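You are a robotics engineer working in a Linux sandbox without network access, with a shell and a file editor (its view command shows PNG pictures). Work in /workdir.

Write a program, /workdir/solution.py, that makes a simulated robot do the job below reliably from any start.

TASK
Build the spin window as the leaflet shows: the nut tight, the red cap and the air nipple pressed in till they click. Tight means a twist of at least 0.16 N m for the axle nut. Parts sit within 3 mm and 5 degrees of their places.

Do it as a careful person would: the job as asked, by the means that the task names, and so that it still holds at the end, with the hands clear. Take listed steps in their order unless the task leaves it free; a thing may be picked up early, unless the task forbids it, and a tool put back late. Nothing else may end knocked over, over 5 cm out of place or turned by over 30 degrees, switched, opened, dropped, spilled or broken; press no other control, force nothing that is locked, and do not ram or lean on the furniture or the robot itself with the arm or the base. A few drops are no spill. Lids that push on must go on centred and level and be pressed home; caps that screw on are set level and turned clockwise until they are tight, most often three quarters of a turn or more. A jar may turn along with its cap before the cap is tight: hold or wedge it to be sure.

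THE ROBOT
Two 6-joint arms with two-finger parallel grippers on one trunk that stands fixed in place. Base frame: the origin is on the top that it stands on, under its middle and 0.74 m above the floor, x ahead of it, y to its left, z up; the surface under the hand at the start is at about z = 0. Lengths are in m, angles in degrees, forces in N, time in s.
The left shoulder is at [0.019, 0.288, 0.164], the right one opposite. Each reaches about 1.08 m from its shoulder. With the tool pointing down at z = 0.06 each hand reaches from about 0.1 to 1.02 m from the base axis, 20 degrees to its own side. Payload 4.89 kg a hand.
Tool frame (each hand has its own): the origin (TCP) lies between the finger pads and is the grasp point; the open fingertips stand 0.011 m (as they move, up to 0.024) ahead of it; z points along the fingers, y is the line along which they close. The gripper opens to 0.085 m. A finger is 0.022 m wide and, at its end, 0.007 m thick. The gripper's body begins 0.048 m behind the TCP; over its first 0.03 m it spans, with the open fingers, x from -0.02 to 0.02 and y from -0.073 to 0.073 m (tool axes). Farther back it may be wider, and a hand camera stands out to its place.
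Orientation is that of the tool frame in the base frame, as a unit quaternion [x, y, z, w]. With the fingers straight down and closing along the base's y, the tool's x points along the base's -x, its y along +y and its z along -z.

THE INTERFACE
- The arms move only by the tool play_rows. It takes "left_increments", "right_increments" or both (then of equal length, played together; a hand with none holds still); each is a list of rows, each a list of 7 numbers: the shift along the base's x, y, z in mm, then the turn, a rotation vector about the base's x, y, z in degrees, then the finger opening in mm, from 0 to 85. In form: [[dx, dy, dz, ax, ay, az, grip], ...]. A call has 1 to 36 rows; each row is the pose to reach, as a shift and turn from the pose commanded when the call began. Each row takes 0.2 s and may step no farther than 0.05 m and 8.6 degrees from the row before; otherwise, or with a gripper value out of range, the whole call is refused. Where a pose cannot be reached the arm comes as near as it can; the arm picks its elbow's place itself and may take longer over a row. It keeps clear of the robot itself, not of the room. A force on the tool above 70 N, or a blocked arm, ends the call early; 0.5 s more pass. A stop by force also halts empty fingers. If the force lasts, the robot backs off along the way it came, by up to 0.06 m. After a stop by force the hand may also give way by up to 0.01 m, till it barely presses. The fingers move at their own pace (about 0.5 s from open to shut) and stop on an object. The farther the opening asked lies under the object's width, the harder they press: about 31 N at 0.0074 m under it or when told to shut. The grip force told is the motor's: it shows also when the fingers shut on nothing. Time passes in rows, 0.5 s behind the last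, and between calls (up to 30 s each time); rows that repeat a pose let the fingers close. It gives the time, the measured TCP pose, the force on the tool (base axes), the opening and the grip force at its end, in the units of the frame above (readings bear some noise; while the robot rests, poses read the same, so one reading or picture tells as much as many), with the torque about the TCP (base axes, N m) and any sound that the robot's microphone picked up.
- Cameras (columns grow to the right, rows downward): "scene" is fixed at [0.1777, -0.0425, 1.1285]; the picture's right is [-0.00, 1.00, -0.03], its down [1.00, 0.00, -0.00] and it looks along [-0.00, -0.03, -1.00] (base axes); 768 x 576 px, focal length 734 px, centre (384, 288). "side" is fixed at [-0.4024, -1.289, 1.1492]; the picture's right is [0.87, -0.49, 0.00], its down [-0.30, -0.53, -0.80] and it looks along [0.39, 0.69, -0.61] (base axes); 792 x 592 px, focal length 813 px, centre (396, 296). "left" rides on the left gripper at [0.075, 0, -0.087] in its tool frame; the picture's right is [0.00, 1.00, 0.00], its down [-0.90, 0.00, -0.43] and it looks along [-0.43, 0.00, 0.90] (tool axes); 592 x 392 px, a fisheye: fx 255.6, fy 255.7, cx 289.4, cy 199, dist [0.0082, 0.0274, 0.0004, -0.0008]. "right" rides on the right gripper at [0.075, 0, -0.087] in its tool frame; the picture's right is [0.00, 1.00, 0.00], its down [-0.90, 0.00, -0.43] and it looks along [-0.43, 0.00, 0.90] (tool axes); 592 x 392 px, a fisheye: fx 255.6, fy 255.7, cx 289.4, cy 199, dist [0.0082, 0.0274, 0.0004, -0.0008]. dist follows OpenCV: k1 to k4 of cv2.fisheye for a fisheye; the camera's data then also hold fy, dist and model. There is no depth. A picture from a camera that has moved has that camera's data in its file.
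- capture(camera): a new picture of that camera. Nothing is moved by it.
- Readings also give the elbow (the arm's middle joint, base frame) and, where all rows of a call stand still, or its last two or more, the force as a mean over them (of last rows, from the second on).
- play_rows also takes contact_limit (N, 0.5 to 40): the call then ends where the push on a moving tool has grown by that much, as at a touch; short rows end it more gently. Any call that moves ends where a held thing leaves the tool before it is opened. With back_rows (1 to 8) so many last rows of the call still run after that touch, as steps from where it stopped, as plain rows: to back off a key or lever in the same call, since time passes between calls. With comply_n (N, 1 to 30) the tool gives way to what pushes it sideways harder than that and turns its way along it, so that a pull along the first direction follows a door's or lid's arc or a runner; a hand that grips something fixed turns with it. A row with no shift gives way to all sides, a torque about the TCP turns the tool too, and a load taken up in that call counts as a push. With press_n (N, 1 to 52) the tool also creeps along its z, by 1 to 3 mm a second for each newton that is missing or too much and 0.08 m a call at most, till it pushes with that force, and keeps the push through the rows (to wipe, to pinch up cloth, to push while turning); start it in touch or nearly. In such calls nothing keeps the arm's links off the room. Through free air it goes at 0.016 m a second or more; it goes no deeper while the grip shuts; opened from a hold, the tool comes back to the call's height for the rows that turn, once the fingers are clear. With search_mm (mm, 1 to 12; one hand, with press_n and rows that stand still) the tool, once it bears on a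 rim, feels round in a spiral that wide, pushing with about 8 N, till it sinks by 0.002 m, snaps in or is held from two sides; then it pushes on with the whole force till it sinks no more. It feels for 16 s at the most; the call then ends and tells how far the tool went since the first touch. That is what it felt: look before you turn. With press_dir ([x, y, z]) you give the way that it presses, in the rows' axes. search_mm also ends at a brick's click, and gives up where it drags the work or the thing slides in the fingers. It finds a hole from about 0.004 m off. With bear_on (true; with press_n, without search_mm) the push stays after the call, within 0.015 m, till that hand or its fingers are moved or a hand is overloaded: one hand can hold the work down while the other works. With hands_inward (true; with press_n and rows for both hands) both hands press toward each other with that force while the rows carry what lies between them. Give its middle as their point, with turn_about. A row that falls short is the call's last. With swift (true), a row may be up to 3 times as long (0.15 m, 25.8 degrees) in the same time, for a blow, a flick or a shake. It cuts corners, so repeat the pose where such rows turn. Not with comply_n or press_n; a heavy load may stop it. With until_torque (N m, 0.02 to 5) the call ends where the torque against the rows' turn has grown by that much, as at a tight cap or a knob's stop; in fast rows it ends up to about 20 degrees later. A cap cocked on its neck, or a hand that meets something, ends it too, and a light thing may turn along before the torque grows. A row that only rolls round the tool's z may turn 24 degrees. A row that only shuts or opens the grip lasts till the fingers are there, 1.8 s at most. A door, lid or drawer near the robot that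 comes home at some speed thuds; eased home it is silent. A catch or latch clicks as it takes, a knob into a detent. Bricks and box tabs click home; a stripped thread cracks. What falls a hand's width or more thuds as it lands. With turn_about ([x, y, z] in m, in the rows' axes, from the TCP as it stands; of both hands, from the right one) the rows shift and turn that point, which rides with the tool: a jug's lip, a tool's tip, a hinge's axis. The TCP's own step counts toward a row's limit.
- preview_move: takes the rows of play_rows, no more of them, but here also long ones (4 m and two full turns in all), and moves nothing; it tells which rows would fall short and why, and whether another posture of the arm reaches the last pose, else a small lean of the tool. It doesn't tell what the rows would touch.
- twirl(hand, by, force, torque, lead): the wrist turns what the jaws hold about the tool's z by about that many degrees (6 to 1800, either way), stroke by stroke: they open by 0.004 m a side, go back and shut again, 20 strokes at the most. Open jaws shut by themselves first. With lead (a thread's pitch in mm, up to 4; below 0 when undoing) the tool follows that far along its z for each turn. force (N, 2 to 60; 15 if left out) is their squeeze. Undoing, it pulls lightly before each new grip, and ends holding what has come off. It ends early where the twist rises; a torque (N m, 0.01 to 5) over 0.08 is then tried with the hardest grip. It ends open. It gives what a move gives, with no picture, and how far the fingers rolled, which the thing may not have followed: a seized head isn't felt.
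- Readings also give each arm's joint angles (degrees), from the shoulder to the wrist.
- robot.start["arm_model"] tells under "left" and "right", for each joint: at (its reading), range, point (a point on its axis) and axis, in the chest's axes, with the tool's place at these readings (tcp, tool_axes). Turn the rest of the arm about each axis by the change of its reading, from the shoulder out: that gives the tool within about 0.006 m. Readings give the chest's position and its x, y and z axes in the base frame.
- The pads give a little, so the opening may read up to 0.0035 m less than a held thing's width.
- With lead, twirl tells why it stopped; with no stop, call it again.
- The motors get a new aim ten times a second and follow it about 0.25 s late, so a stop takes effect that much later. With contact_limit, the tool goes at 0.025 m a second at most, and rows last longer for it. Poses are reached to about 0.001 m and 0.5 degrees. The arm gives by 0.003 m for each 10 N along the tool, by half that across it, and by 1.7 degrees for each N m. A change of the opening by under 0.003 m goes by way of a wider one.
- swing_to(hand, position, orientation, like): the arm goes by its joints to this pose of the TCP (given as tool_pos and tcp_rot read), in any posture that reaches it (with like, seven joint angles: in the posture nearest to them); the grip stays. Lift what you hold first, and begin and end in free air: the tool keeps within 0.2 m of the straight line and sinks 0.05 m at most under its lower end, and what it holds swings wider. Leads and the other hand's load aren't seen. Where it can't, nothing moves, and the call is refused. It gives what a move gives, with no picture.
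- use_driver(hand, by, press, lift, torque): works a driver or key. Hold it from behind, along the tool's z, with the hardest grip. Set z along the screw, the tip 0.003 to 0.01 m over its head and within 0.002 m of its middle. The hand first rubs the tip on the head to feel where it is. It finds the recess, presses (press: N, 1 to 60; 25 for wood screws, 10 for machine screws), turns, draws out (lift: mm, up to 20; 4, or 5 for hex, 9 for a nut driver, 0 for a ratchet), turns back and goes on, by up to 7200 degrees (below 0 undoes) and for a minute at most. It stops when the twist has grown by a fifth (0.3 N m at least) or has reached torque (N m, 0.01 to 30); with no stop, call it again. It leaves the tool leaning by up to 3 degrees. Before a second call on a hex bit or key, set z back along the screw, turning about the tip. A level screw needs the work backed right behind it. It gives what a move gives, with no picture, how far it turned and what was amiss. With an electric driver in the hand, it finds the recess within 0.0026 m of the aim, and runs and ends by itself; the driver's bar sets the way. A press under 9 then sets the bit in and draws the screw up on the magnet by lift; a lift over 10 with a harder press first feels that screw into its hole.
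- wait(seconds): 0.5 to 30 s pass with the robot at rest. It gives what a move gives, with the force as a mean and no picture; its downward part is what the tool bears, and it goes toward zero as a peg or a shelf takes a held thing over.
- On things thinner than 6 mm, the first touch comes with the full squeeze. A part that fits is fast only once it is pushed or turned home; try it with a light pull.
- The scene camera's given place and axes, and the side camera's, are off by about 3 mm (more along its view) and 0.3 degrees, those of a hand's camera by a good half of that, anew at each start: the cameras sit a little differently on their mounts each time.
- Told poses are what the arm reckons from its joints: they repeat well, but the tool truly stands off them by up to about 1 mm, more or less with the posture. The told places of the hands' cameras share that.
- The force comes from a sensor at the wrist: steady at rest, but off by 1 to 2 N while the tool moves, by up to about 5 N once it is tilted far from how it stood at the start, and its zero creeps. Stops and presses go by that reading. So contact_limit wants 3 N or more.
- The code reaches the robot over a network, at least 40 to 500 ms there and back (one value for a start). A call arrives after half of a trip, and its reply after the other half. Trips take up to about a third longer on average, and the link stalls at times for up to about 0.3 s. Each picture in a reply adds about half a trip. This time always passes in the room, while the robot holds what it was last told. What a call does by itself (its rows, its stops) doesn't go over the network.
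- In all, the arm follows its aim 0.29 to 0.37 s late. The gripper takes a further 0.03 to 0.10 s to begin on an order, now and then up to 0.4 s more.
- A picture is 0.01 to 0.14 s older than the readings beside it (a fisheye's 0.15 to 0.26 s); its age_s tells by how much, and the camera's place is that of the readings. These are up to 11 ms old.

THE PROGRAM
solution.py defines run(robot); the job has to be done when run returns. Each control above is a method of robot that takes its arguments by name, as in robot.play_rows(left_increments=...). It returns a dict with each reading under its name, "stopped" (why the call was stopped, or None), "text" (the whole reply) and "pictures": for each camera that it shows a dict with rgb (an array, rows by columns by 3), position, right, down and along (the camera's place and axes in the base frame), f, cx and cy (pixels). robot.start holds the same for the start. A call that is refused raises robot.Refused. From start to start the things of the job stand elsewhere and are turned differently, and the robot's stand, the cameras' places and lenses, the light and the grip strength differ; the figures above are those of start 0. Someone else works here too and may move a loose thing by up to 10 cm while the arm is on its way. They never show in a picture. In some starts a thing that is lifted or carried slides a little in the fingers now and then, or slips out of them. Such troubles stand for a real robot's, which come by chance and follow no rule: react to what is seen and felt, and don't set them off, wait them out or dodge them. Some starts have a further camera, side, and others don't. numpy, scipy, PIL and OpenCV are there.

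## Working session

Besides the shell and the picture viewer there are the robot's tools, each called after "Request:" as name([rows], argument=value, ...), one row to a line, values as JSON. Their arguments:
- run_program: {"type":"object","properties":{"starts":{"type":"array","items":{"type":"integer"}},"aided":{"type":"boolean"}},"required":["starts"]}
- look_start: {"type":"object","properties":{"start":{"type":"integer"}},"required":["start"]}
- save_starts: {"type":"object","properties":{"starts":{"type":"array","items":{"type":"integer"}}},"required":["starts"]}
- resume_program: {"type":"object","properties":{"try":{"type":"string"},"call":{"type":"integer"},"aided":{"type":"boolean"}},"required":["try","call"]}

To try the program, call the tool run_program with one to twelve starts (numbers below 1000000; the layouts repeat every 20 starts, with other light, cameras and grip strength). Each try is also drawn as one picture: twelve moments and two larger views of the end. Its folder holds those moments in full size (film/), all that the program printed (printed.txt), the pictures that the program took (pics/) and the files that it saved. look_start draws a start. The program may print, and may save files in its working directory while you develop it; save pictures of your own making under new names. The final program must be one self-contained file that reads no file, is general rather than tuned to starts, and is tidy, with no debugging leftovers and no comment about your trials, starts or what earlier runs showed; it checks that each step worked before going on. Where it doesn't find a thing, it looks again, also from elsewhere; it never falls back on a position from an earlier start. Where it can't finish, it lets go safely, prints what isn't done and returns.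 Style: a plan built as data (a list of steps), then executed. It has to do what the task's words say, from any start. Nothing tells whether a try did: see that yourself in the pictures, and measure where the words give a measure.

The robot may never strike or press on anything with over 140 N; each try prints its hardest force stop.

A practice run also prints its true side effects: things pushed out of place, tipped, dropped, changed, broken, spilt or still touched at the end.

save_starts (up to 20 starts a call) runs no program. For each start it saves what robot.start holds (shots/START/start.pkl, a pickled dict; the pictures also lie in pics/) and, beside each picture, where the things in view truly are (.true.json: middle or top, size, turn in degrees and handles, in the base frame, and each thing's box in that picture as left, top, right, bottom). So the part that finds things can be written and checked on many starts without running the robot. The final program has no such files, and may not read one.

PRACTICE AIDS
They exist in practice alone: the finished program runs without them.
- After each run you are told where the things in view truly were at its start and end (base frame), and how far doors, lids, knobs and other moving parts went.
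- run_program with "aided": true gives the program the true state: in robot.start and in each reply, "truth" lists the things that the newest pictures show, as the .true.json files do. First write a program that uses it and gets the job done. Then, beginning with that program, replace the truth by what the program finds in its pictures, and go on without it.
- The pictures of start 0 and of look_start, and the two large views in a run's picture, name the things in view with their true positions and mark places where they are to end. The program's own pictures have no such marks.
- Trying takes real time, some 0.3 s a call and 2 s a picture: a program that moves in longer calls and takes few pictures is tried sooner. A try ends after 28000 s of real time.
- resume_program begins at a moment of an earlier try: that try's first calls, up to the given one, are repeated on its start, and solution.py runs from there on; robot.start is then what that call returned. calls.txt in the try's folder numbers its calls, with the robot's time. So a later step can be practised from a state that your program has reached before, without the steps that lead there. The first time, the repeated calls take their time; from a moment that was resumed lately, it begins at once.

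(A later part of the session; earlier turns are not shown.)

```bash
cd /workdir; cat src/a_head.py src/b_shapes.py
```

```text
"""Builds the spin window: finds each part with the hand cameras and fits it as the leaflet shows.

Lengths are in metres and angles in degrees, unless a name or a comment says millimetres.
"""
import re
from collections import namedtuple
from dataclasses import dataclass
from functools import cached_property, partial
from typing import Callable

import cv2
import numpy as np
from scipy import ndimage
from scipy.spatial.transform import Rotation

MM = 0.001
UP = np.array([0.0, 0.0, 1.0])


class Setback(Exception):
    """An action did not have its effect; the step can be tried again."""


# ---------------------------------------------------------------- geometry

def turn(vector):
    return Rotation.from_rotvec(vector, degrees=True).as_matrix()


def heading(angle):
    angle = np.radians(angle)
    return np.stack([np.cos(angle), np.sin(angle), np.zeros_like(angle)], -1)


def bearing(vector):
    return np.degrees(np.arctan2(vector[1], vector[0]))


def wrap(angle):
    return (angle + 180) % 360 - 180


def length(vector):
    return np.linalg.norm(vector, axis=-1)


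def unit(vector):
    return vector / (length(vector)[..., None] + 1e-12)


def swing(source, target):
    """The shortest rotation vector that takes one direction to another."""
    normal = np.cross(source, target)
    return unit(normal) * np.degrees(np.arctan2(length(normal), np.dot(source, target)))


def at_height(point, z):
    return np.array([point[0], point[1], z])


# ---------------------------------------------------------------- the robot's build

HANDS = ("left", "right")
OTHER = {"left": "right", "right": "left"}
INWARD = {"left": -1, "right": 1}
DOWN = np.diag([-1.0, 1.0, -1.0])
CAMERA_PLACE = np.array([0.075, 0.0, -0.087])
CAMERA_AXES = unit(np.array([[0.0, 1.0, 0.0], [-0.903, 0.0, -0.43], [-0.43, 0.0, 0.903]])).T
WRIST_BEHIND_TOOL = 0.242
WRIST_BESIDE_ARM = 0.127
OPEN = 0.085


def fingertip(gap):
    """How far the fingertips stand ahead of the TCP at this opening."""
    return np.sqrt(0.05715 ** 2 - (gap / 2 - 0.00575) ** 2) - 0.0326


@dataclass
class Pose:
    """A place and three axes (the columns), of a tool or of a part."""
    place: np.ndarray
    axes: np.ndarray

    @staticmethod
    def down(place, yaw):
        return Pose(np.array(place, float), turn(UP * yaw) @ DOWN)

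    @staticmethod
    def of(numbers):
        """From place, lean (two numbers) and yaw."""
        return Pose(numbers[:3], turn([*numbers[3:5], 0]) @ turn(UP * numbers[5]) @ DOWN)

    @property
    def lean(self):
        return swing(-UP, self.axes[:, 2])

    @property
    def yaw(self):
        return bearing(-turn(-self.lean) @ self.axes[:, 0])

    def shifted(self, shift):
        return Pose(self.place + shift, self.axes)

    def backed(self, distance):
        return self.shifted(-distance * self.axes[:, 2])

    def to_base(self, points):
        return self.place + np.asarray(points) @ self.axes.T

    def to_own(self, points):
        return (np.asarray(points) - self.place) @ self.axes

    def carrying(self, other):
        """The pose in the base frame of something given in this frame."""
        return Pose(self.to_base(other.place), self.axes @ other.axes)

    def seeing(self, other):
        """The pose in this frame of something given in the base frame."""
        return Pose(self.to_own(other.place), self.axes.T @ other.axes)


# ---------------------------------------------------------------- the shapes of the parts

def circle(radius, z, spacing, centre=(0.0, 0.0)):
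    """Points on a level circle, with their tangents."""
    count = max(12, int(2 * np.pi * radius / spacing))
    angles = (np.arange(count) + 0.5) * 360 / count
    return radius * heading(angles) + [*centre, z], heading(angles + 90)


def line(start, end, spacing):
    """Points on a straight line, with their tangents."""
    count = int(length(end - start) / spacing)
    shares = (np.arange(count)[:, None] + 0.5) / max(count, 1)
    return start + shares * (end - start), np.tile(unit(end - start), (count, 1))


def joined(pieces):
    return tuple(np.concatenate(column) for column in zip(*pieces))


# A thing's colour, the least share of its picture that has it, and the least match of its outline.
Looks = namedtuple("Looks", "colour share match")


class Turned:
    """A round part. Its own z runs up its axis from the middle of its foot.

    section: the corners (radius, height) of its cross-section in millimetres; a third entry
    marks a corner that does not show as an edge.
    """
    CELL = 0.25 * MM

    def __init__(self, name, looks, section):
        self.name, self.looks = name, looks
        self.corners = np.array([corner[:2] for corner in section]) * MM
        self.edges = self.corners[[len(corner) == 2 for corner in section]]
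        self.radius, self.height = self.corners.max(0)
        self.middle = UP * self.height / 2
        self.size = np.hypot(self.radius, self.height / 2)
        cells = np.round(self.corners / self.CELL).astype(np.int32)
        solid = np.zeros(cells.max(0)[::-1] + [5, 3], np.uint8)
        self.solid = cv2.erode(cv2.fillPoly(solid, [cells + [0, 2]], 1), np.ones((3, 3))) > 0

    def hides(self, points, eye):
        """Which of the points this part hides from the eye (all in its own frame)."""
        ways = unit(eye - points)
        nearest = np.sum((self.middle - points) * ways, -1)
        steps = np.maximum(nearest[:, None] + np.arange(-self.size, self.size, 1.5 * MM), 0.7 * MM)
        samples = points[:, None] + steps[..., None] * ways[:, None]
        cells = np.stack([samples[..., 2] / self.CELL + 2, length(samples[..., :2]) / self.CELL], -1)
        cells = np.clip(np.round(cells).astype(int), 0, np.array(self.solid.shape) - 1)
        return self.solid[cells[..., 0], cells[..., 1]].any(1)

    def outline(self, eye, spacing):
        """Points and tangents of the edges that the eye can see."""
        pieces = [circle(radius, z, spacing) for radius, z in self.edges]
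        for (r0, z0), (r1, z1) in zip(self.corners, self.corners[1:]):
            if z1 > z0:
                share = (r0 + (r1 - r0) * (eye[2] - z0) / (z1 - z0)) / (length(eye[:2]) + 1e-9)
                for side in (-1, 1) if abs(share) < 0.9 else ():
                    out = heading(bearing(eye) + side * np.degrees(np.arccos(share)))
                    slant = length(np.cross(unit(eye), UP))
                    pieces.append(line(r0 * out + z0 * UP, r1 * out + z1 * UP, spacing / slant))
        points, tangents = joined(pieces)
        seen = ~self.hides(points, eye)
        return points[seen], tangents[seen]

    def surface(self, eye):
        """Points spread evenly over the part's picture."""
        toward = unit(eye - self.middle)
        across = turn(swing(UP, toward))[:, :2]
        steps = np.linspace(-self.size, self.size, 25)
        points = self.middle + np.stack(np.meshgrid(steps, steps), -1).reshape(-1, 2) @ across.T
        return points[self.hides(points + unit(points - eye) * self.size * 2, eye)]

    def lowest(self, axis):
        """The height of the part's lowest point over the middle of its foot."""
        return np.min(self.corners @ [-length(axis[:2]), axis[2]])


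SMOOTH = "smooth"
STATOR = Turned("motor stator", Looks("coils", 0.4, 0.36), [(12.6, 0), (22.7, 0), (22.2, 12.4), (14.8, 12.4, SMOOTH), (14.8, 14), (12.8, 14)])
BEARING = Turned("ball bearing", Looks("seal", 0.18, 0.55), [(6.4, 0.4), (8.5, 0), (11.5, 0), (13.8, 0.2), (13.8, 7.8), (11.5, 8), (8.5, 8), (6.4, 7.6)])
SPACER = Turned("bearing spacer", Looks("brass", 0.25, 0.52), [(6.4, 0.2), (8.7, 0), (8.8, 11.9), (6.4, 11.7)])
ROTOR = Turned("rotor", Looks("blue", 0.2, 0.48), [(23.5, 0), (27.4, 0), (27.4, 17), (21, 20.3), (21, 45.9), (16, 45.9), (16, 52.5, SMOOTH),
                                 (14.6, 54.8), (10.7, 54.8), (10.7, 43, SMOOTH), (14.2, 43, SMOOTH), (14.2, 17),
                                 (23.5, 15, SMOOTH)])
DISC = Turned("glass disc", Looks("glass", 0.15, 0.52), [(16.7, 0), (22, 0), (22, 1.2, SMOOTH), (53, 1.2), (53.3, 5.8), (22, 5.3), (21.8, 14.8),
                                      (16.7, 13.8)])
NUT = Turned("axle nut", Looks("steel", 0.4, 0.46), [(4.2, 0), (8.7, 0), (8.7, 19.5), (14.2, 19.5), (14.2, 31.5), (4, 31.5)])
CAP = Turned("hub cap", Looks("red", 0.55, 0.55), [(0, 11, SMOOTH), (15.5, 11, SMOOTH), (15.5, 0), (17.9, 0), (17.9, 13), (10, 16.8, SMOOTH),
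                                (0, 18, SMOOTH)])
RING = Turned("guard ring", Looks("black", 0.45, 0.58), [(62.5, 0, SMOOTH), (66.8, 0), (67, 22.2), (61, 24, SMOOTH), (55.7, 22.6), (55, 8.5),
                                      (62.5, 8.5, SMOOTH)])
NIPPLE = Turned("air nipple", Looks("brass", 0.3, 0.28), [(0, 0, SMOOTH), (3.9, 0), (3.9, 14), (7.3, 14.3), (7.1, 25.7), (4.5, 26, SMOOTH),
                                        (4.5, 41, SMOOTH), (4.1, 41.8), (2.1, 41.8), (2.1, 30, SMOOTH), (0, 30, SMOOTH)])
CUP = Turned("cup", Looks("white", 0.4, 0.4), [(56, 12, SMOOTH), (61.9, 12, SMOOTH), (61.9, 48.9), (56, 48.9)])


def rectangle(middle, half):
    return middle + np.array([[1, 1, 0], [-1, 1, 0], [-1, -1, 0], [1, -1, 0]]) * [*half, 0]


class Housing:
    """The housing. Its origin lies under the axle, and its x runs toward the air port."""
    name, looks = "window housing", Looks("white", 0.3, 0.6)
    middle = np.array([0.020, 0.0, 0.0105])
    port = np.array([0.094, 0.0, 0.0336])
    plate = rectangle(middle, (0.0945, 0.0695))
    holes = rectangle(at_height(middle, 0.0121), (0.084, 0.058))
    block = rectangle(port, (0.0159, 0.0158))
    size, radius, height = 0.118, 0.07, 0.072

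    def hides(self, points, eye):
        rise = (self.port[2] - points[:, 2:]) / (eye[2] - points[:, 2:])
        behind_block = (abs(points + rise * (eye - points) - self.port) < 0.0165).all(1) & (rise[:, 0] > 0.01)
        return CUP.hides(points, eye) | behind_block

    def outline(self, eye, spacing):
        pieces = [circle(radius, z, 2 * spacing) for radius, z in CUP.edges]
        pieces.append(circle(0.004, self.port[2], spacing / 2, self.port[:2]))
        pieces += [circle(0.0035, hole[2], spacing / 2, hole[:2]) for hole in self.holes]
        for corners in (self.plate, self.block):
            pieces += [line(start, end, 3 * spacing) for start, end in zip(corners, np.roll(corners, -1, 0))]
        points, tangents = joined(pieces)
        seen = ~self.hides(points, eye)
        return points[seen], tangents[seen]

    def surface(self, eye):
        steps = np.linspace(-0.9, 0.9, 15)
        return self.middle + np.stack(np.meshgrid(steps, steps, 0), -1).reshape(-1, 3) * (self.plate[0] - self.middle)

    def skyline(self, points, margin):
        radii = length(points[:, :2])
        on_plate, on_block = ((abs(points - corners.mean(0)) < np.ptp(corners, axis=0) / 2 + margin)[:, :2].all(1)
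                              for corners in (self.plate, self.block))
        return np.max([on_plate * 0.012, on_block * self.port[2], (abs(radii - 0.059) < 0.003 + margin) * CUP.height,
                       (radii < 0.012 + margin) * 0.028, (radii < 0.006 + margin) * self.height], 0)


HOUSING = Housing()


@dataclass
class Thing:
    """A shape at a pose; match tells how well the pictures bore that out."""
    shape: object
    pose: Pose
    match: float = 0.0

    @staticmethod
    def resting(shape, middle, axis, ground):
        """The part with its middle over this point and its lowest point on the ground."""
        foot = at_height(middle - axis * shape.height / 2, ground - shape.lowest(axis))
        return Thing(shape, Pose(foot, turn(swing(UP, unit(axis + [1e-6, 0, 0])))))

    @property
    def foot(self):
        return self.pose.place

    @property
    def axis(self):
        return self.pose.axes[:, 2]

    @property
    def middle(self):
        return self.pose.to_base(self.shape.middle)

    @property
    def tilt(self):
        return np.degrees(np.arccos(np.clip(self.axis[2], -1, 1)))

    @property
    def bottom(self):
        return self.foot[2] + self.shape.lowest(self.axis)

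    @property
    def top(self):
        return self.foot[2] - self.shape.lowest(-self.axis)

    def moved(self, shift, vector=(0, 0, 0)):
        """Shifted, and turned about its middle."""
        axes = turn(vector) @ self.pose.axes
        return Thing(self.shape, Pose(self.middle + shift - axes @ self.shape.middle, axes))

    def hides(self, points, eye):
        return self.shape.hides(self.pose.to_own(points), self.pose.to_own(eye))


    def skyline(self, points, margin):
        """How high the thing stands at these points, or within the margin of them."""
        if self.shape is HOUSING:
            return HOUSING.skyline(self.pose.to_own(points), margin)
        radii = length((points - self.middle)[:, :2])
        if abs(self.axis[2]) < 0.9:
            return self.top * (radii < self.shape.size + margin)
        return self.top * ((radii < self.shape.radius + margin) & (radii > self.shape.corners[:, 0].min() - margin))
```

```bash
cd /workdir; cat src/c_vision.py
```

```text
# ---------------------------------------------------------------- pictures

def ramp(values, low, high):
    return np.clip((values - low) / (high - low), 0, 1)


Tones = namedtuple("Tones", "warm pink light shade")
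COLOURS = {
    "red": lambda t: ramp(t.pink + t.warm, 0.6, 0.9) * ramp(t.pink, 0.15, 0.3),
    "seal": lambda t: ramp(t.pink, 0.1, 0.22) * ramp(t.pink + t.warm, 1.2, 0.9) * ramp(t.warm - t.pink, 0.15, 0.05),
    "coils": lambda t: np.maximum(ramp(t.warm + t.pink, 0.33, 0.45) * ramp(t.warm - t.pink, 0.05, 0.15),
                                  ramp(t.shade, 0.8, 0.6) * ramp(t.warm, -0.15, -0.05)),
    "brass": lambda t: ramp(-t.pink, 0.15, 0.3) * np.maximum(ramp(t.light, 254, 245), ramp(-t.pink, 0.36, 0.45)),
    "blue": lambda t: ramp(-t.warm, 0.27, 0.38),
    "glass": lambda t: ramp(-t.pink, 0.02, 0.08) * ramp(abs(t.warm), 0.2, 0.14),
    "steel": lambda t: np.maximum(ramp(abs(t.warm - 0.03), 0.16, 0.1), 0.6 * ramp(t.shade, 0.7, 0.5)),
    "black": lambda t: ramp(t.light, 160, 110) * ramp(abs(t.warm), 0.2, 0.12),
    "white": lambda t: ramp(t.light, 100, 140) * ramp(abs(t.warm - 0.03), 0.16, 0.1),
    "wood": lambda t: ramp(t.warm, 0.12, 0.17) * ramp(t.warm + t.pink, 0.45, 0.35) * ramp(t.shade, 0.6, 0.8),
    "board": lambda t: ramp(abs(t.warm + 0.2), 0.14, 0.1) * ramp(t.pink, 0.12, 0.08) * ramp(t.shade, 0.75, 0.9),
}


def box_points(*ranges):
    return np.stack(np.meshgrid(*(np.linspace(*ends, 3) for ends in ranges)), -1).reshape(-1, 3)


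def gripper_boxes(gap):
    """Points on the fingers, on their links and on the gripper's body, box by box, in tool axes."""
    tip, pad = fingertip(gap), gap / 2
    halves = [(0.011, pad, pad + 0.0075, tip - 0.038, tip),
              (0.011, pad, pad + 0.015, tip - 0.038, tip - 0.006),
              (0.014, pad, pad + 0.030, tip - 0.058, tip - 0.036),
              (0.019, pad / 2, pad / 2 + 0.052, -0.078, tip - 0.052),
              (0.020, 0.0, 0.073, -0.078, -0.048)]
    return [box_points((-x, x), (side * y0, side * y1), (z0, z1)) for x, y0, y1, z0, z1 in halves for side in (-1, 1)]


def hand_points(gap):
    camera = box_points((0.02, 0.1), (-0.025, 0.025), (-0.125, -0.072))
    return np.concatenate([*gripper_boxes(gap), camera])


class View:
    """A picture of a hand camera, with the tool's pose. The mount is the camera's in the tool."""

    def __init__(self, picture, tool_place, gap, mount):
        told = np.array([picture["right"], picture["down"], picture["along"]]).T
        self.tool = Pose(np.array(tool_place), Rotation.from_matrix(told @ CAMERA_AXES.T).as_matrix())
        self.picture, self.gap, self.mount = picture, gap, mount
        self.rgb = cv2.GaussianBlur(picture["rgb"].astype(np.float32), (0, 0), 0.7)

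    @property
    def eye(self):
        return self.tool.to_base(self.mount.place)

    def pixels(self, points):
        lens = self.picture
        own = self.tool.carrying(self.mount).to_own(points)
        aside = length(own[..., :2]) + 1e-12
        angle = np.minimum(np.arctan2(aside, own[..., 2]), 1.7)
        bent = angle * np.polyval([*lens["dist"][::-1], 1.0], angle ** 2)
        return own[..., :2] * (bent / aside)[..., None] * [lens["f"], lens["fy"]] + [lens["cx"], lens["cy"]]

    def pixel_size(self, point):
        return length(point - self.eye) / self.picture["f"]

    @cached_property
    def clear(self):
        """Where the picture shows the room: inside the lens's circle and beside the gripper."""
        lens = self.picture
        clear = np.zeros(self.rgb.shape[:2], np.uint8)
        cv2.circle(clear, (int(lens["cx"]), int(lens["cy"])), int(1.16 * lens["f"]), 1, -1)
        for box in gripper_boxes(self.gap):
            pixels = self.pixels(self.tool.to_base(box))
            cv2.fillConvexPoly(clear, cv2.convexHull(np.round(pixels).astype(np.int32)), 0)
        return cv2.erode(clear, np.ones((7, 7)), borderValue=0).astype(np.float32)

    @staticmethod
    def sample(image, pixels):
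        """The image at these pixels (rows of them, or one row); zero outside."""
        if pixels.size == 0:
            return np.zeros(pixels.shape[:-1] + image.shape[2:])
        grid = pixels.reshape(-1, *pixels.shape[-2:]).astype(np.float32)
        return cv2.remap(image, grid, None, cv2.INTER_LINEAR).reshape(pixels.shape[:-1] + image.shape[2:])

    def shows(self, points):
        """Which points lie in the clear part of the picture, or between the fingertips."""
        points = np.atleast_2d(points)
        between = (abs(self.tool.to_own(points) - [0, 0, 0.02]) < [0.03, self.gap / 2 + 0.5 * MM, 0.04]).all(-1)
        return between | (self.sample(self.clear, self.pixels(points)) > 0.99)

    def sees(self, points, screens):
        """Which points the picture shows with none of the screens in the way."""
        seen = self.shows(points)
        for screen in screens:
            seen[seen] = ~screen.hides(points[seen], self.eye)
        return seen

    @cached_property
    def grain(self):
        """The direction of the edge at each pixel, as cosine and sine of twice its angle."""
        across, down = (cv2.Sobel(self.rgb, cv2.CV_32F, *order, scale=1 / 8) for order in ((1, 0), (0, 1)))
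        xx, yy, xy = (across * across).sum(2), (down * down).sum(2), (across * down).sum(2)
        faint = (3 + 0.03 * self.rgb.max(2)) ** 2
        return np.stack([xx - yy, 2 * xy], -1) / (xx + yy + faint)[..., None]

    @cached_property
    def bustle(self):
        return cv2.GaussianBlur(length(self.grain), (0, 0), 3)

    def calm(self, points):
        """How free of edges (0 to 1) the picture is at these points."""
        return ramp(self.sample(self.bustle, self.pixels(points)), 0.3, 0.12)

    @cached_property
    def tones(self):
        """For each pixel: blue to orange, green to pink, brightness, and that against its surroundings."""
        red, green, blue = np.moveaxis(np.log(self.rgb + 6), -1, 0)
        light = self.rgb.max(2)
        around = cv2.morphologyEx(light, cv2.MORPH_CLOSE, np.ones((19, 19)))
        return np.dstack([(red - blue) / 2, red + blue - 2 * green, light, light / (around + 1)])

    def paint(self, colour, points):
        """How much of the colour (0 to 1) the picture shows at these points."""
        return COLOURS[colour](Tones(*np.moveaxis(self.sample(self.tones, self.pixels(points)), -1, 0)))

    def outline(self, thing, screens=()):
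        """The visible edge points of a thing: places, pixels, normals and pixels per metre."""
        spacing = max(2 * self.pixel_size(thing.middle), min(thing.shape.radius, 0.04) / 15)
        points, tangents = thing.shape.outline(thing.pose.to_own(self.eye), spacing)
        points, tangents = thing.pose.to_base(points), tangents @ thing.pose.axes.T
        seen = self.sees(points, screens)
        points, tangents = points[seen], tangents[seen]
        pixels = self.pixels(points)
        slopes = (self.pixels(points[:, None] + 1e-4 * np.eye(3)) - pixels[:, None]) / 1e-4
        normals = unit(np.einsum("nk,nkp->np", tangents, slopes))[:, ::-1] * [1, -1]
        return Outline(points, pixels, normals, slopes)

    def agreement(self, outline, shifts=np.zeros((1, 3))):
        """For each shift of the thing: how well the picture's edges run along its outline."""
        x, y = outline.normals.T
        grain = self.sample(self.grain, outline.pixels + np.einsum("sk,nkp->snp", shifts, outline.slopes))
        return grain[..., 0] * (x * x - y * y) + grain[..., 1] * 2 * x * y

    def edge_offsets(self, outline, reach):
        """How many pixels off each outline point the picture's edge lies, and how sure that is."""
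        offsets = np.arange(-reach - 1, reach + 1.1, 0.5)
        pixels = outline.pixels[:, None] + offsets[:, None] * outline.normals[:, None]
        colours = self.sample(self.rgb, pixels)
        steepness = length(colours[:, 2:] - colours[:, :-2])
        before, here, after = steepness[:, :-2], steepness[:, 1:-1], steepness[:, 2:]
        x, y = outline.normals.T[..., None]
        grain = self.sample(self.grain, pixels[:, 2:-2])
        sure = ramp(grain[..., 0] * (x * x - y * y) + grain[..., 1] * 2 * x * y, 0.15, 0.8)
        sure = sure * (here >= before) * (here > after)
        offsets = offsets[2:-2] + 0.25 * np.clip((after - before) / (abs(2 * here - before - after) + 1e-6), -1, 1)
        best = np.argmax(sure * here ** 0.5 * np.exp(-(offsets / reach) ** 2), 1)
        return offsets[np.arange(len(best)), best], sure[np.arange(len(best)), best]


@dataclass
class Outline:
    points: np.ndarray
    pixels: np.ndarray
    normals: np.ndarray
    slopes: np.ndarray

    def levers(self, centre, axes):
        """How far each edge moves (pixels) for a millimetre along and a degree about each axis."""
        pushes = np.einsum("nkp,np->nk", self.slopes, self.normals)
        return np.c_[pushes @ axes * MM, np.radians(np.cross(self.points - centre, pushes) @ axes)]


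# ---------------------------------------------------------------- fitting shapes to pictures

def robust_step(levers, offsets, sure, play, gone):
    """The move that best explains the offsets, given its expected play and the way gone so far."""
    stiffness = 1 / np.square(play)
    step = np.zeros(len(play))
    for width in (3.0, 1.5, 1.0, 0.7):
        weights = sure / (1 + ((offsets - levers @ step) / width) ** 2) ** 2
        weighted = levers.T * weights
        step = np.linalg.solve(weighted @ levers + np.diag(stiffness), weighted @ offsets - stiffness * gone)
    return step


def fitted(thing, views, play, screens=(), axes=np.eye(3)):
    """The thing moved onto the edges in the views. play: in mm along and degrees about the axes."""
    gone = np.zeros(6)
    for reach in (3, 3, 2, 1.5, 1.5):
        outlines = [(view, view.outline(thing, screens)) for view in views]
        found = [(outline.levers(thing.middle, axes), *view.edge_offsets(outline, reach))
                 for view, outline in outlines]
        step = robust_step(*joined(found), play, gone)
        gone += step
        thing = thing.moved(axes @ step[:3] * MM, axes @ step[3:])
    agreements = np.hstack([view.agreement(view.outline(thing, screens)) for view in views])
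    thing.match = agreements.sum() / (agreements.size + 5)
    return thing


def slid(thing, views, reach, screens=(), ways=np.eye(3)[:2]):
    """The thing slid along two ways to where the views agree with it best."""
    step = 1.6 * min(view.pixel_size(thing.middle) for view in views)
    steps = np.arange(-round(reach / step), round(reach / step) + 1) * step
    shifts = np.stack(np.meshgrid(steps, steps), -1).reshape(-1, 2) @ ways
    agreements = np.hstack([view.agreement(view.outline(thing, screens), shifts) for view in views])
    matches = agreements.sum(1) / (agreements.shape[1] + 5)
    thing = thing.moved(shifts[matches.argmax()])
    thing.match = matches.max()
    return thing


ON_BENCH = (20, 20, 0.01, 0.01, 0.01, 20)


def calibrated(housing, views):
    """Corrects the camera's mount till its views from several sides agree; gives the housing if they do."""
    mount = views[0].mount
    mount.place, mount.axes = CAMERA_PLACE, CAMERA_AXES
    singles = [fitted(slid(housing, [view], 0.012), [view], (20, 20, 5, 0.01, 0.01, 20)) for view in views]
    equations = np.vstack([np.c_[np.eye(3)[:, :2], -view.tool.axes] for view in views])
    rough = np.linalg.lstsq(equations, np.concatenate([single.foot for single in singles]), rcond=None)[0]
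    housing = Thing(HOUSING, Pose(at_height(rough, 0), singles[0].pose.axes))
    mount.place, gone = mount.place + rough[2:], np.zeros(12)
    for reach in (3, 2, 1.5, 1.5):
        outlines = [(view, view.outline(housing)) for view in views]
        found = [(np.c_[outline.levers(housing.middle, np.eye(3)), -outline.levers(view.eye, view.tool.axes)],
                  *view.edge_offsets(outline, reach)) for view, outline in outlines]
        step = robust_step(*joined(found), (*ON_BENCH, 2, 2, 2, 0.3, 0.3, 0.3), gone)
        gone += step
        housing = housing.moved(step[:3] * MM, step[3:6])
        mount.place, mount.axes = mount.place + step[6:9] * MM, turn(step[9:]) @ mount.axes
    singles = [fitted(housing, [view], ON_BENCH) for view in views]
    agreed = all(single.match > HOUSING.looks.match and length(single.foot - housing.foot) < 0.6 * MM for single in singles)
    return housing if agreed else None
```

```bash
cd /workdir; cat src/c_w_find.py src/d_motion.py
```

```text
# ---------------------------------------------------------------- finding things

CELL = 0.004
BENCH = np.stack(np.meshgrid(np.arange(-0.12, 0.62, CELL), np.arange(-0.76, 0.76, CELL), 0.0), -1)[:, :, 0]
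BOARD = 0.008
PEDESTAL = 0.014


def hints(shape, views, count, ground=BOARD):
    """Places on the bench where the views show a patch of the shape's colour and size."""
    cells = BENCH + UP * (shape.middle[2] + ground)
    steps = np.arange(-int(1.8 * shape.size / CELL), int(1.8 * shape.size / CELL) + 1) * CELL
    radii = np.hypot(*np.meshgrid(steps, steps))
    inside = (radii < shape.radius + CELL / 2) & (radii > 0.8 * shape.radius if shape is RING else True)
    around = ~inside & (radii < steps[-1])
    total, weight = np.zeros(cells.shape[:2]), np.full(cells.shape[:2], 0.3)
    for view in views:
        seen = view.shows(cells).astype(np.float32)
        layers = np.dstack([seen * view.paint(shape.looks.colour, cells), seen])
        (patch, shown), (margin, margin_shown) = (np.moveaxis(cv2.filter2D(layers, -1, kernel / kernel.sum()), -1, 0)
                                                  for kernel in (inside, around))
        trust = shown ** 2 * (0.3 / length(cells - view.eye)) ** 3
        total += trust * (patch / (shown + 1e-3) - margin / (margin_shown + 1e-3))
        weight += trust
    contrast = total / weight
    peaks = (contrast == ndimage.maximum_filter(contrast, max(7, int(shape.radius / CELL)))) & (contrast > 0.04)
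    return cells[peaks][np.argsort(-contrast[peaks])[:count]]


def nearest_views(views, place, count=3):
    showing = [view for view in views if view.shows(place)[0]]
    return sorted(showing, key=lambda view: view.pixel_size(place))[:count]


def colour_share(thing, views, screens=()):
    """How much of the thing's picture has its colour."""
    shares = [np.zeros(5)]
    for view in views:
        points = thing.pose.to_base(thing.shape.surface(thing.pose.to_own(view.eye)))
        shares.append(view.paint(thing.shape.looks.colour, points[view.sees(points, screens)]))
    return np.concatenate(shares).mean()


def standing(shape, place):
    """The ways in which a part can stand at a place: level, or with one side up on a board."""
    things = [Thing.resting(shape, place, UP, ground) for ground in (0.0, BOARD, PEDESTAL)]
    tilt = min(14.0, np.degrees(BOARD / 1.5 / shape.radius))
    return things + [Thing.resting(shape, place, turn(tilt * way) @ UP, 0.0) for way in heading(np.arange(0.0, 360, 60))]


def best(things):
    return max(things, key=lambda thing: thing.match)


def best_fit(guesses, views, reach, screens=(), play=(3, 3, 2, 5, 5, 5)):
    guesses = sorted((slid(guess, views, reach, screens) for guess in guesses), key=lambda thing: -thing.match)
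    return best([fitted(guess, views, play, screens) for guess in guesses[:2]])


def is_shown(thing, views, screens=(), leniency=1.0):
    looks = thing.shape.looks
    return thing.match > leniency * looks.match and colour_share(thing, views, screens) > leniency * looks.share


def find_parts(shape, views, known, count=1):
    """Up to so many parts of this shape that the views show, apart from the known things."""
    found = []
    for place in hints(shape, views, count + 5):
        near = nearest_views(views, place)
        if near and not any(length((thing.middle - place)[:2]) < 0.02 for thing in [*known, *found]):
            part = best_fit(standing(shape, place), near, 0.012)
            if is_shown(part, near):
                found.append(part)
        if len(found) == count:
            break
    return found


def riding(housing, fixtures):
    """The things that are fixed to the housing, in the base frame."""
    return [Thing(thing.shape, housing.pose.carrying(thing.pose)) for thing in fixtures]


def find_housing(views, fixtures):
    """Finds the widest circle round the axle first, and then how the plate is turned about it."""
    covers = [thing for thing in fixtures if thing.shape in (DISC, RING)]
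    widest = covers[-1] if covers else Thing(CUP, Pose(np.zeros(3), np.eye(3)))
    for place in hints(widest.shape, views, 4, widest.foot[2]):
        near = nearest_views(views, place) or views
        starts = at_height(place, 0) + box_points((-0.035, 0.035), (-0.035, 0.035), (0, 0))[::3]
        axle = at_height(best([slid(widest.moved(start), near, 0.018) for start in starts]).foot, 0)
        housing = best([slid(Thing(HOUSING, Pose(axle, turn(UP * yaw))), near[:2], 0.002) for yaw in range(0, 360, 3)])
        housing = fitted(housing, near, ON_BENCH, riding(housing, fixtures))
        if is_shown(housing, near, riding(housing, fixtures)):
            return housing
    return None

# ---------------------------------------------------------------- moving the arms

class Arms:
    """Moves the two arms and keeps their newest readings."""

    def __init__(self, robot):
        self.robot = robot
        self.reading = robot.wait(seconds=0.5)
        self.sounds = []
        chest = np.array(self.reading["chest position"])
        model = robot.start["arm_model"]
        self.base = {hand: at_height(chest + model[hand]["point"][0], 0) for hand in HANDS}
        self.opening = {hand: min(self.gap(hand), OPEN) for hand in HANDS}

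    def pose(self, hand):
        axes = Rotation.from_quat(self.reading[f"{hand}_tcp_rot"]).as_matrix()
        return Pose(np.array(self.reading[f"{hand}_tool_pos"]), axes)

    def gap(self, hand):
        return self.reading[f"{hand}_finger_gap"]

    def force(self, hand):
        return np.array(self.reading[f"{hand}_force"])

    def twist(self, hand):
        return self.reading[f"{hand}_wrist_torque"][2]

    def wrist_offset(self, hand, pose):
        return at_height(pose.backed(WRIST_BEHIND_TOOL).place, 0) - self.base[hand]

    def pan(self, hand, pose):
        """The direction in which the arm points when the tool has this pose."""
        offset = self.wrist_offset(hand, pose)
        aside = np.degrees(np.arcsin(min(1.0, WRIST_BESIDE_ARM / length(offset))))
        return wrap(bearing(offset) - INWARD[hand] * aside)

    def roll(self, hand, pose):
        """How far the last joint is turned from its middle at this pose."""
        return wrap(pose.yaw - self.pan(hand, pose))

    def numbers(self, hand, pose):
        """Place, lean and a yaw that follows the joints, so that poses can be blended."""
        return np.r_[pose.place, pose.lean[:2], self.pan(hand, pose) + self.roll(hand, pose)]

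    def in_range(self, hand, pose):
        """A quick test of reach; the robot's own preview has the last word."""
        radius = length(self.wrist_offset(hand, pose))
        height = pose.backed(WRIST_BEHIND_TOOL).place[2] - WRIST_BEHIND_TOOL
        nearest = np.interp(height, [-0.05, 0.02, 0.06], [0.32, 0.26, 0.225])
        farthest = np.interp(height, [0.03, 0.15, 0.3], [0.905, 0.88, 0.81])
        return nearest < radius < farthest and abs(self.roll(hand, pose)) < 160

    def rows(self, hand, poses, step):
        """Rows that lead through the poses, easing in and out."""
        start = self.pose(hand)
        keys = np.array([self.numbers(hand, pose) for pose in [start, *poses]])
        legs = np.diff(keys, axis=0)
        effort = np.maximum(length(legs[:, :3]) / step, (length(legs[:, 3:5]) + abs(legs[:, 5])) / 8)
        effort = np.r_[0, np.cumsum(effort + 1e-9)]
        paces = np.ones(int(np.ceil(effort[-1])))
        if len(paces) > 1:
            paces = np.r_[0.5, paces[1:], 0.5]
        rows, before = [], np.zeros(3)
        for share in np.cumsum(paces) / paces.sum():
            pose = Pose.of(np.array([np.interp(share * effort[-1], effort, key) for key in keys.T]))
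            vector = Rotation.from_matrix(pose.axes @ start.axes.T).as_rotvec(degrees=True)
            before = min(vector, vector - 360 * unit(vector), key=lambda way: length(way - before))
            rows.append(self.row(hand, pose.place - start.place, before))
        return rows

    def row(self, hand, shift=(0, 0, 0), vector=(0, 0, 0)):
        return [float(value) for value in (*np.divide(shift, MM), *vector, self.opening[hand] / MM)]

    def note(self, reply):
        self.reading = reply
        self.sounds += [line for line in reply["text"].splitlines() if line.startswith("heard")]
        return reply

    def heard_snap(self):
        """Whether a catch was heard to take, and not to let go again."""
        catches = re.findall("snap|click|pop", " ".join(self.sounds))
        return bool(catches) and catches[-1] != "pop"

    def play(self, hand, rows, **options):
        """Plays rows; gives the reason if the call was stopped."""
        return self.note(self.robot.play_rows(**{f"{hand}_increments": rows}, **options))["stopped"]

    def rest(self, seconds=0.5):
        self.note(self.robot.wait(seconds=seconds))

    def grip(self, hand, opening):
        opening = float(np.clip(opening, 0, OPEN))
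        if opening != self.opening[hand]:
            self.opening[hand] = opening
            self.play(hand, [self.row(hand)] * 2)

    def follow(self, hand, poses, step=0.045, **options):
        """Moves through the poses, in as many calls as it takes; gives the reason of a stop."""
        rows = np.array(self.rows(hand, poses, step))
        while len(rows):
            now, rows = rows[:36], rows[36:]
            stopped = self.play(hand, now.tolist(), **options)
            if stopped:
                return stopped
            for row in rows:
                row[:3] -= now[-1, :3]
                row[3:6] = Rotation.from_matrix(turn(row[3:6]) @ turn(-now[-1, 3:6])).as_rotvec(degrees=True)
        return None

    def move(self, hand, *poses, step=0.045):
        """Moves through free air, and checks that the tool got there."""
        stopped = self.follow(hand, poses, step)
        if stopped or length(self.pose(hand).place - poses[-1].place) > 0.006:
            raise Setback(f"the {hand} arm did not arrive ({stopped or 'out of reach'})")

    def feel(self, hand, pose, force=4.0, step=0.004):
        """Moves slowly to the pose; tells whether something was touched on the way."""
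        return bool(self.follow(hand, [pose], step, contact_limit=force))

    def wind(self, hand, pose):
        """Rolls an upright tool quickly to the pose's yaw, and then goes the rest of the way."""
        angle = self.roll(hand, pose) - self.roll(hand, self.pose(hand))
        axis = -self.pose(hand).axes[:, 2]
        shares = np.linspace(0, 1, int(abs(angle) / 22) + 2)[1:]
        self.play(hand, [self.row(hand, vector=share * angle * axis) for share in shares], swift=True)
        self.move(hand, pose)

    def screw(self, hand, angle, torque):
        """Turns clockwise with a light push; tells whether the torque was reached on the way."""
        rows = [self.row(hand, vector=-turned * UP) for turned in range(20, angle + 1, 20)]
        return bool(self.play(hand, rows, press_n=3, until_torque=torque))

    def route(self, hand, start, goal, height):
        """Up to the height, across (round the arm's own foot and the camera pole), and down."""
        ends = [pose.shifted(UP * max(0.0, height - pose.place[2])) for pose in (start, goal)]
        across = np.linspace(*(self.numbers(hand, pose) for pose in ends), 9)[1:-1]
        nearest = min(0.27, *(length(self.wrist_offset(hand, pose)) + 0.01 for pose in ends))
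        poses = []
        for pose in map(Pose.of, across):
            offset = self.wrist_offset(hand, pose)
            pose = pose.shifted(unit(offset) * max(0.0, nearest - length(offset)))
            if length(goal.place[:2] - start.place[:2]) > 0.1:
                pose.place[0] = max(pose.place[0], 0.13 - abs(pose.place[1]))
            poses.append(pose)
        return [ends[0], *poses, ends[1], goal]

    def can_follow(self, hand, poses):
        """Asks the robot whether the arm gets through these poses without meeting itself."""
        rows = self.rows(hand, poses, 0.03)
        picks = np.unique(np.linspace(0, len(rows) - 1, 36).round().astype(int))
        try:
            reply = self.robot.preview_move(**{f"{hand}_increments": [rows[k] for k in picks]})
        except self.robot.Refused:
            return False
        return "fall short" not in reply["text"]

    def circling(self, hand, angle, radius=0.36):
        """A pose on the circle round the arm's foot; the angle counts away from the other arm."""
        place = self.base[hand] + radius * heading(-INWARD[hand] * angle) + 0.27 * UP
        return Pose.down(place, INWARD[hand] * (20 - angle))

    def is_parked(self, hand):
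        return abs(self.pan(hand, self.pose(hand))) > 100

    def park(self, hand):
        """Swings the arm round to the back, which leaves the whole bench to the other one."""
        if not self.is_parked(hand):
            arc = [self.circling(hand, angle) for angle in range(0, 121, 20)]
            way = self.route(hand, self.pose(hand), arc[0], 0.16)
            self.move(hand, *way, *arc[1:], self.circling(hand, 148, 0.52))

    def unpark(self, hand):
        if self.is_parked(hand):
            self.move(hand, *(self.circling(hand, angle) for angle in range(120, -1, -20)))

    def take_turn(self, hand):
        self.park(OTHER[hand])
        self.unpark(hand)


    def stand_back(self):
        """Draws both hands up and back from where they start, over the leaflet's top."""
        for hand in HANDS:
            start = self.pose(hand)
            self.move(hand, start.shifted(UP * max(0.0, 0.3 - start.place[2])), self.circling(hand, 0))
```

```bash
cd /workdir; cat src/e_bench.py src/f_pick.py
```

```text
# ---------------------------------------------------------------- knowing the bench

SWEEPS = {"right": [(0.35, -0.60), (0.35, -0.46), (0.30, -0.32), (0.38, -0.12), (0.28, 0.05), (0.18, -0.16)],
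          "left": [(0.33, 0.54), (0.33, 0.40), (0.36, 0.26), (0.38, 0.08), (0.18, 0.0), (0.18, 0.18)]}
SWEEP_HEIGHT = 0.21
TRAVEL_HEIGHT = 0.14
PLAINEST_FIRST = (RING, DISC, ROTOR, CAP, BEARING, SPACER, STATOR, NUT, NIPPLE)


class Bench:
    """Works with one hand at a time, and keeps track of where the things are."""

    def __init__(self, robot):
        self.robot, self.arms = robot, Arms(robot)
        self.hand = "right"
        self.mounts = {hand: Pose(CAMERA_PLACE, CAMERA_AXES) for hand in HANDS}
        self.overview = []
        self.housing = None
        self.fixtures = []
        self.loose = []

    @property
    def tool(self):
        return self.arms.pose(self.hand)

    @property
    def built(self):
        return riding(self.housing, self.fixtures)

    def skyline(self, points, margin):
        return np.max([thing.skyline(points, margin) for thing in [self.housing, *self.built, *self.loose]], 0)

    def use(self, hand):
        self.arms.take_turn(hand)
        self.hand = hand

    def way_to(self, poses, height):
        """The way to the first of the poses, if the arm can also go on through the others."""
        way = self.arms.route(self.hand, self.tool, poses[0], height)
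        in_range = all(self.arms.in_range(self.hand, pose) for pose in poses)
        return way if in_range and self.arms.can_follow(self.hand, [*way, *poses[1:]]) else None

    def go(self, pose, height=TRAVEL_HEIGHT):
        """Goes to the pose if there is a way; tells whether there was."""
        way = self.way_to([pose], height)
        if way:
            self.arms.move(self.hand, *way)
        return bool(way)

    def look(self):
        self.arms.rest()
        picture = self.robot.capture(camera=self.hand)["pictures"][self.hand]
        return View(picture, self.tool.place, self.arms.gap(self.hand), self.mounts[self.hand])

    def look_from(self, poses, height=TRAVEL_HEIGHT):
        return [self.look() for pose in poses if self.go(pose, height)]

    def look_round(self, place, height):
        """Views of a place from three sides."""
        yaws = INWARD[self.hand] * np.array([100.0, 10.0, -70.0])
        return self.look_from(Pose.down(at_height(place + 0.02 * heading(yaw), height), yaw) for yaw in yaws)

    def sweep(self, hand, yaw=90):
        """Views of the hand's half of the bench."""
        self.use(hand)
        self.arms.grip(hand, OPEN)
        poses = [Pose.down((*place, SWEEP_HEIGHT), yaw * INWARD[hand]) for place in SWEEPS[hand]]
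        return self.look_from(poses, SWEEP_HEIGHT)

    def calibrate(self, views):
        """Finds the housing, and from it how the camera sits on this hand."""
        for yaw in (30, 90, 60):
            housing = find_housing(views, [])
            if housing:
                views = self.look_round(housing.foot, TRAVEL_HEIGHT)
                self.housing = calibrated(housing, views) if len(views) > 1 else None
                if self.housing:
                    return
            views = self.sweep(self.hand, yaw)
        raise Setback("the housing was not found")

    def survey(self, shapes):
        """Looks the whole bench over, and notes where the parts of these shapes stand."""
        self.arms.stand_back()
        for hand in ("right", "left"):
            views = self.sweep(hand)
            self.calibrate(views)
            self.overview += views
        for shape in PLAINEST_FIRST:
            self.loose += find_parts(shape, self.overview, [self.housing, *self.loose], shapes.count(shape))

    def measure_housing(self, view, screens=()):
        """Notes where the housing stands now; gives how far that is from where it was thought."""
        before, screens = self.housing, [*self.built, *screens]
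        housing = fitted(slid(before, [view], 0.003, screens), [view], ON_BENCH, screens)
        if not is_shown(housing, [view], screens):
            housing = (find_housing([view], self.fixtures)
                       or find_housing(self.look_round(before.foot, SWEEP_HEIGHT), self.fixtures))
        if housing is None:
            raise Setback("the housing was not found")
        self.housing = housing
        return length(housing.pose.to_base(HOUSING.holes) - before.pose.to_base(HOUSING.holes)).max()

    def search(self, shape, near=None):
        """Looks for a part: round the place where it was last, and then all over the bench."""
        tours = [partial(self.sweep, hand, yaw) for yaw in (90, 20) for hand in (self.hand, OTHER[self.hand])]
        if near is not None:
            tours.insert(0, partial(self.look_round, near, SWEEP_HEIGHT))
        for tour in tours:
            for part in find_parts(shape, tour(), [*self.built, *self.loose]):
                return part
        raise Setback(f"the {shape.name} was not found")


# ---------------------------------------------------------------- picking parts up

# How a part is held: its width there, the fingertips' height over its foot, and how far off its axis.
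Grip = namedtuple("Grip", "width tip aside", defaults=[0.0])
SLACK = 0.016
SQUEEZE = 0.008


def grasp_pose(part, grip, yaw):
    axes = turn(swing(UP, part.axis)) @ turn(UP * yaw) @ DOWN
    return Pose(part.foot + (grip.tip + fingertip(grip.width)) * part.axis + grip.aside * axes[:, 1], axes)


def approach(part, grip, yaw):
    """The poses on the way down to a part: high over it, just over it, and round it."""
    grasp = grasp_pose(part, grip, yaw)
    hover = grasp.backed(part.shape.height - grip.tip + 0.016)
    high = Pose.down(at_height(part.middle, max(TRAVEL_HEIGHT, hover.place[2] + 0.06)), yaw)
    return [high, hover, grasp]


def settled(part, views):
    """The part fitted closely to the views, and set level on its ground if it is nearly so."""
    part = fitted(part, views, (3, 3, 3, 5, 5, 5))
    ground = min((0.0, BOARD, PEDESTAL), key=lambda height: abs(height - part.foot[2]))
    level = Thing.resting(part.shape, part.middle, UP, ground)
    if length(part.axis - UP) * part.shape.radius < 1.5 * MM and abs(ground - part.foot[2]) < 2.5 * MM:
        return fitted(level, views, (3, 3, 0.1, 0.01, 0.01, 0.01))
    return part


class Picker(Bench):
    """Adds picking up. What the hand holds is kept as a thing in the tool's frame."""
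    held = None

    @property
    def carried(self):
        return Thing(self.held.shape, self.tool.carrying(self.held.pose))

    def crowding(self, pose, gap, views):
        """How much of the hand would be in known things, or where the views show no bare bench."""
        points = pose.to_base(hand_points(gap))
        hits = points[:, 2] < self.skyline(points, 0.004) + 0.5 * MM
        bare = [view.shows(points) * view.calm(points)
                * (view.paint("wood", points) + view.paint("board", points) * (points[:, 2] > BOARD)) for view in views]
        doubt = (1 - np.max(bare, 0)) * np.interp(points[:, 2], [0.03, 0.08], [1.0, 0.1])
        return 5 * hits.sum() + doubt.sum()

    def ranked_yaws(self, hand, part, grip, views):
        """The yaws at which the hand could take the part, the roomiest and handiest first."""
        views = nearest_views(views, part.middle, 6) or views
        handy = self.tool.yaw if length((self.tool.place - part.middle)[:2]) < 0.08 else 45 * INWARD[hand]
        costs = {}
        for yaw in wrap(handy + np.arange(0.0, 360, 15)):
            poses = approach(part, grip, yaw)
            if all(self.arms.in_range(hand, pose) for pose in poses):
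                costs[yaw] = self.crowding(poses[-1], grip.width + SLACK, views) + abs(wrap(yaw - handy)) / 25
        return sorted(costs, key=costs.get)

    def go_over(self, part, grip, views):
        """Brings the better placed hand high over the part; gives the poses of the way down."""
        def remoteness(hand):
            return length(part.middle - self.arms.base[hand]) + 0.35 * (hand != self.hand)

        for hand in sorted(HANDS, key=remoteness):
            for yaw in self.ranked_yaws(hand, part, grip, views):
                self.use(hand)
                self.arms.grip(hand, grip.width + SLACK)
                poses = approach(part, grip, yaw)
                way = self.way_to(poses, TRAVEL_HEIGHT)
                if way:
                    self.arms.move(hand, *way)
                    return poses
        raise Setback(f"no hand can reach the {part.shape.name}")

    def close_in(self, part, grip):
        """Looks at the part on the way down to it, and follows it if it is no longer there."""
        views = self.overview
        for _ in range(4):
            high, hover, _ = self.go_over(part, grip, views)
            views = [self.look()]
            seen = best_fit([part, *standing(part.shape, part.middle)], views, 0.015)
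            if is_shown(seen, views):
                self.arms.move(self.hand, hover.shifted(at_height(seen.middle - part.middle, 0)))
                views.append(self.look())
                seen = settled(best_fit([seen, *standing(part.shape, seen.middle)], views, 0.006), views)
            if not is_shown(seen, views):
                part = self.search(part.shape, part.middle)
                continue
            part, views = seen, views + self.overview
            for yaw in self.ranked_yaws(self.hand, part, grip, views)[:8]:
                poses = approach(part, grip, yaw)[1:]
                if self.arms.can_follow(self.hand, poses):
                    return part, *poses
        raise Setback(f"the hand did not get over the {part.shape.name}")

    def check_hold(self, grip):
        if not grip.width - 0.004 < self.arms.gap(self.hand) < grip.width + 0.004:
            raise Setback(f"the {self.held.shape.name} is not in the fingers")

    def pick(self, part, grip):
        part, hover, grasp = self.close_in(part, grip)
        self.arms.move(self.hand, hover.backed(-0.008))
        if self.arms.feel(self.hand, grasp) and length(self.tool.place - grasp.place) > 2 * MM:
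            raise Setback(f"the fingers met something beside the {part.shape.name}")
        self.arms.grip(self.hand, grip.width - SQUEEZE)
        self.held = Thing(part.shape, self.tool.seeing(part.pose))
        self.check_hold(grip)
        self.arms.move(self.hand, self.tool.backed(0.025), step=0.012)
        self.check_hold(grip)

    def measure_held(self, view):
        """Notes how the part sits in the fingers now."""
        part, (x, y, z) = self.carried, view.tool.axes.T
        firm = fitted(part, [view], (2, 0.5, 0.15, 0.2, 0.2, 0.2), axes=view.tool.axes)
        guesses = [slid(part.moved(0, tilt * y), [view], 0.008, ways=np.array([x, z])) for tilt in (0, -7, 7, -15, 15)]
        loose = fitted(best(guesses), [view], (3, 0.5, 3, 1, 5, 1), axes=view.tool.axes)
        self.dev_held(part, firm, loose, view)  # dev
        part = loose if loose.match - firm.match > 0.03 + 15 * length(loose.middle - firm.middle) else firm
        if not is_shown(part, [view], leniency=0.6):
            raise Setback(f"the {part.shape.name} is not seen in the fingers")
        self.held = Thing(part.shape, view.tool.seeing(part.pose))

    def release(self, room=0.008):
        """Opens the fingers a little, and draws them straight up off the part."""
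        top = self.carried.top
        self.arms.grip(self.hand, self.arms.gap(self.hand) + room)
        self.held = None
        self.arms.move(self.hand, Pose(at_height(self.tool.place, max(top + 0.05, 0.11)), self.tool.axes), step=0.02)
```

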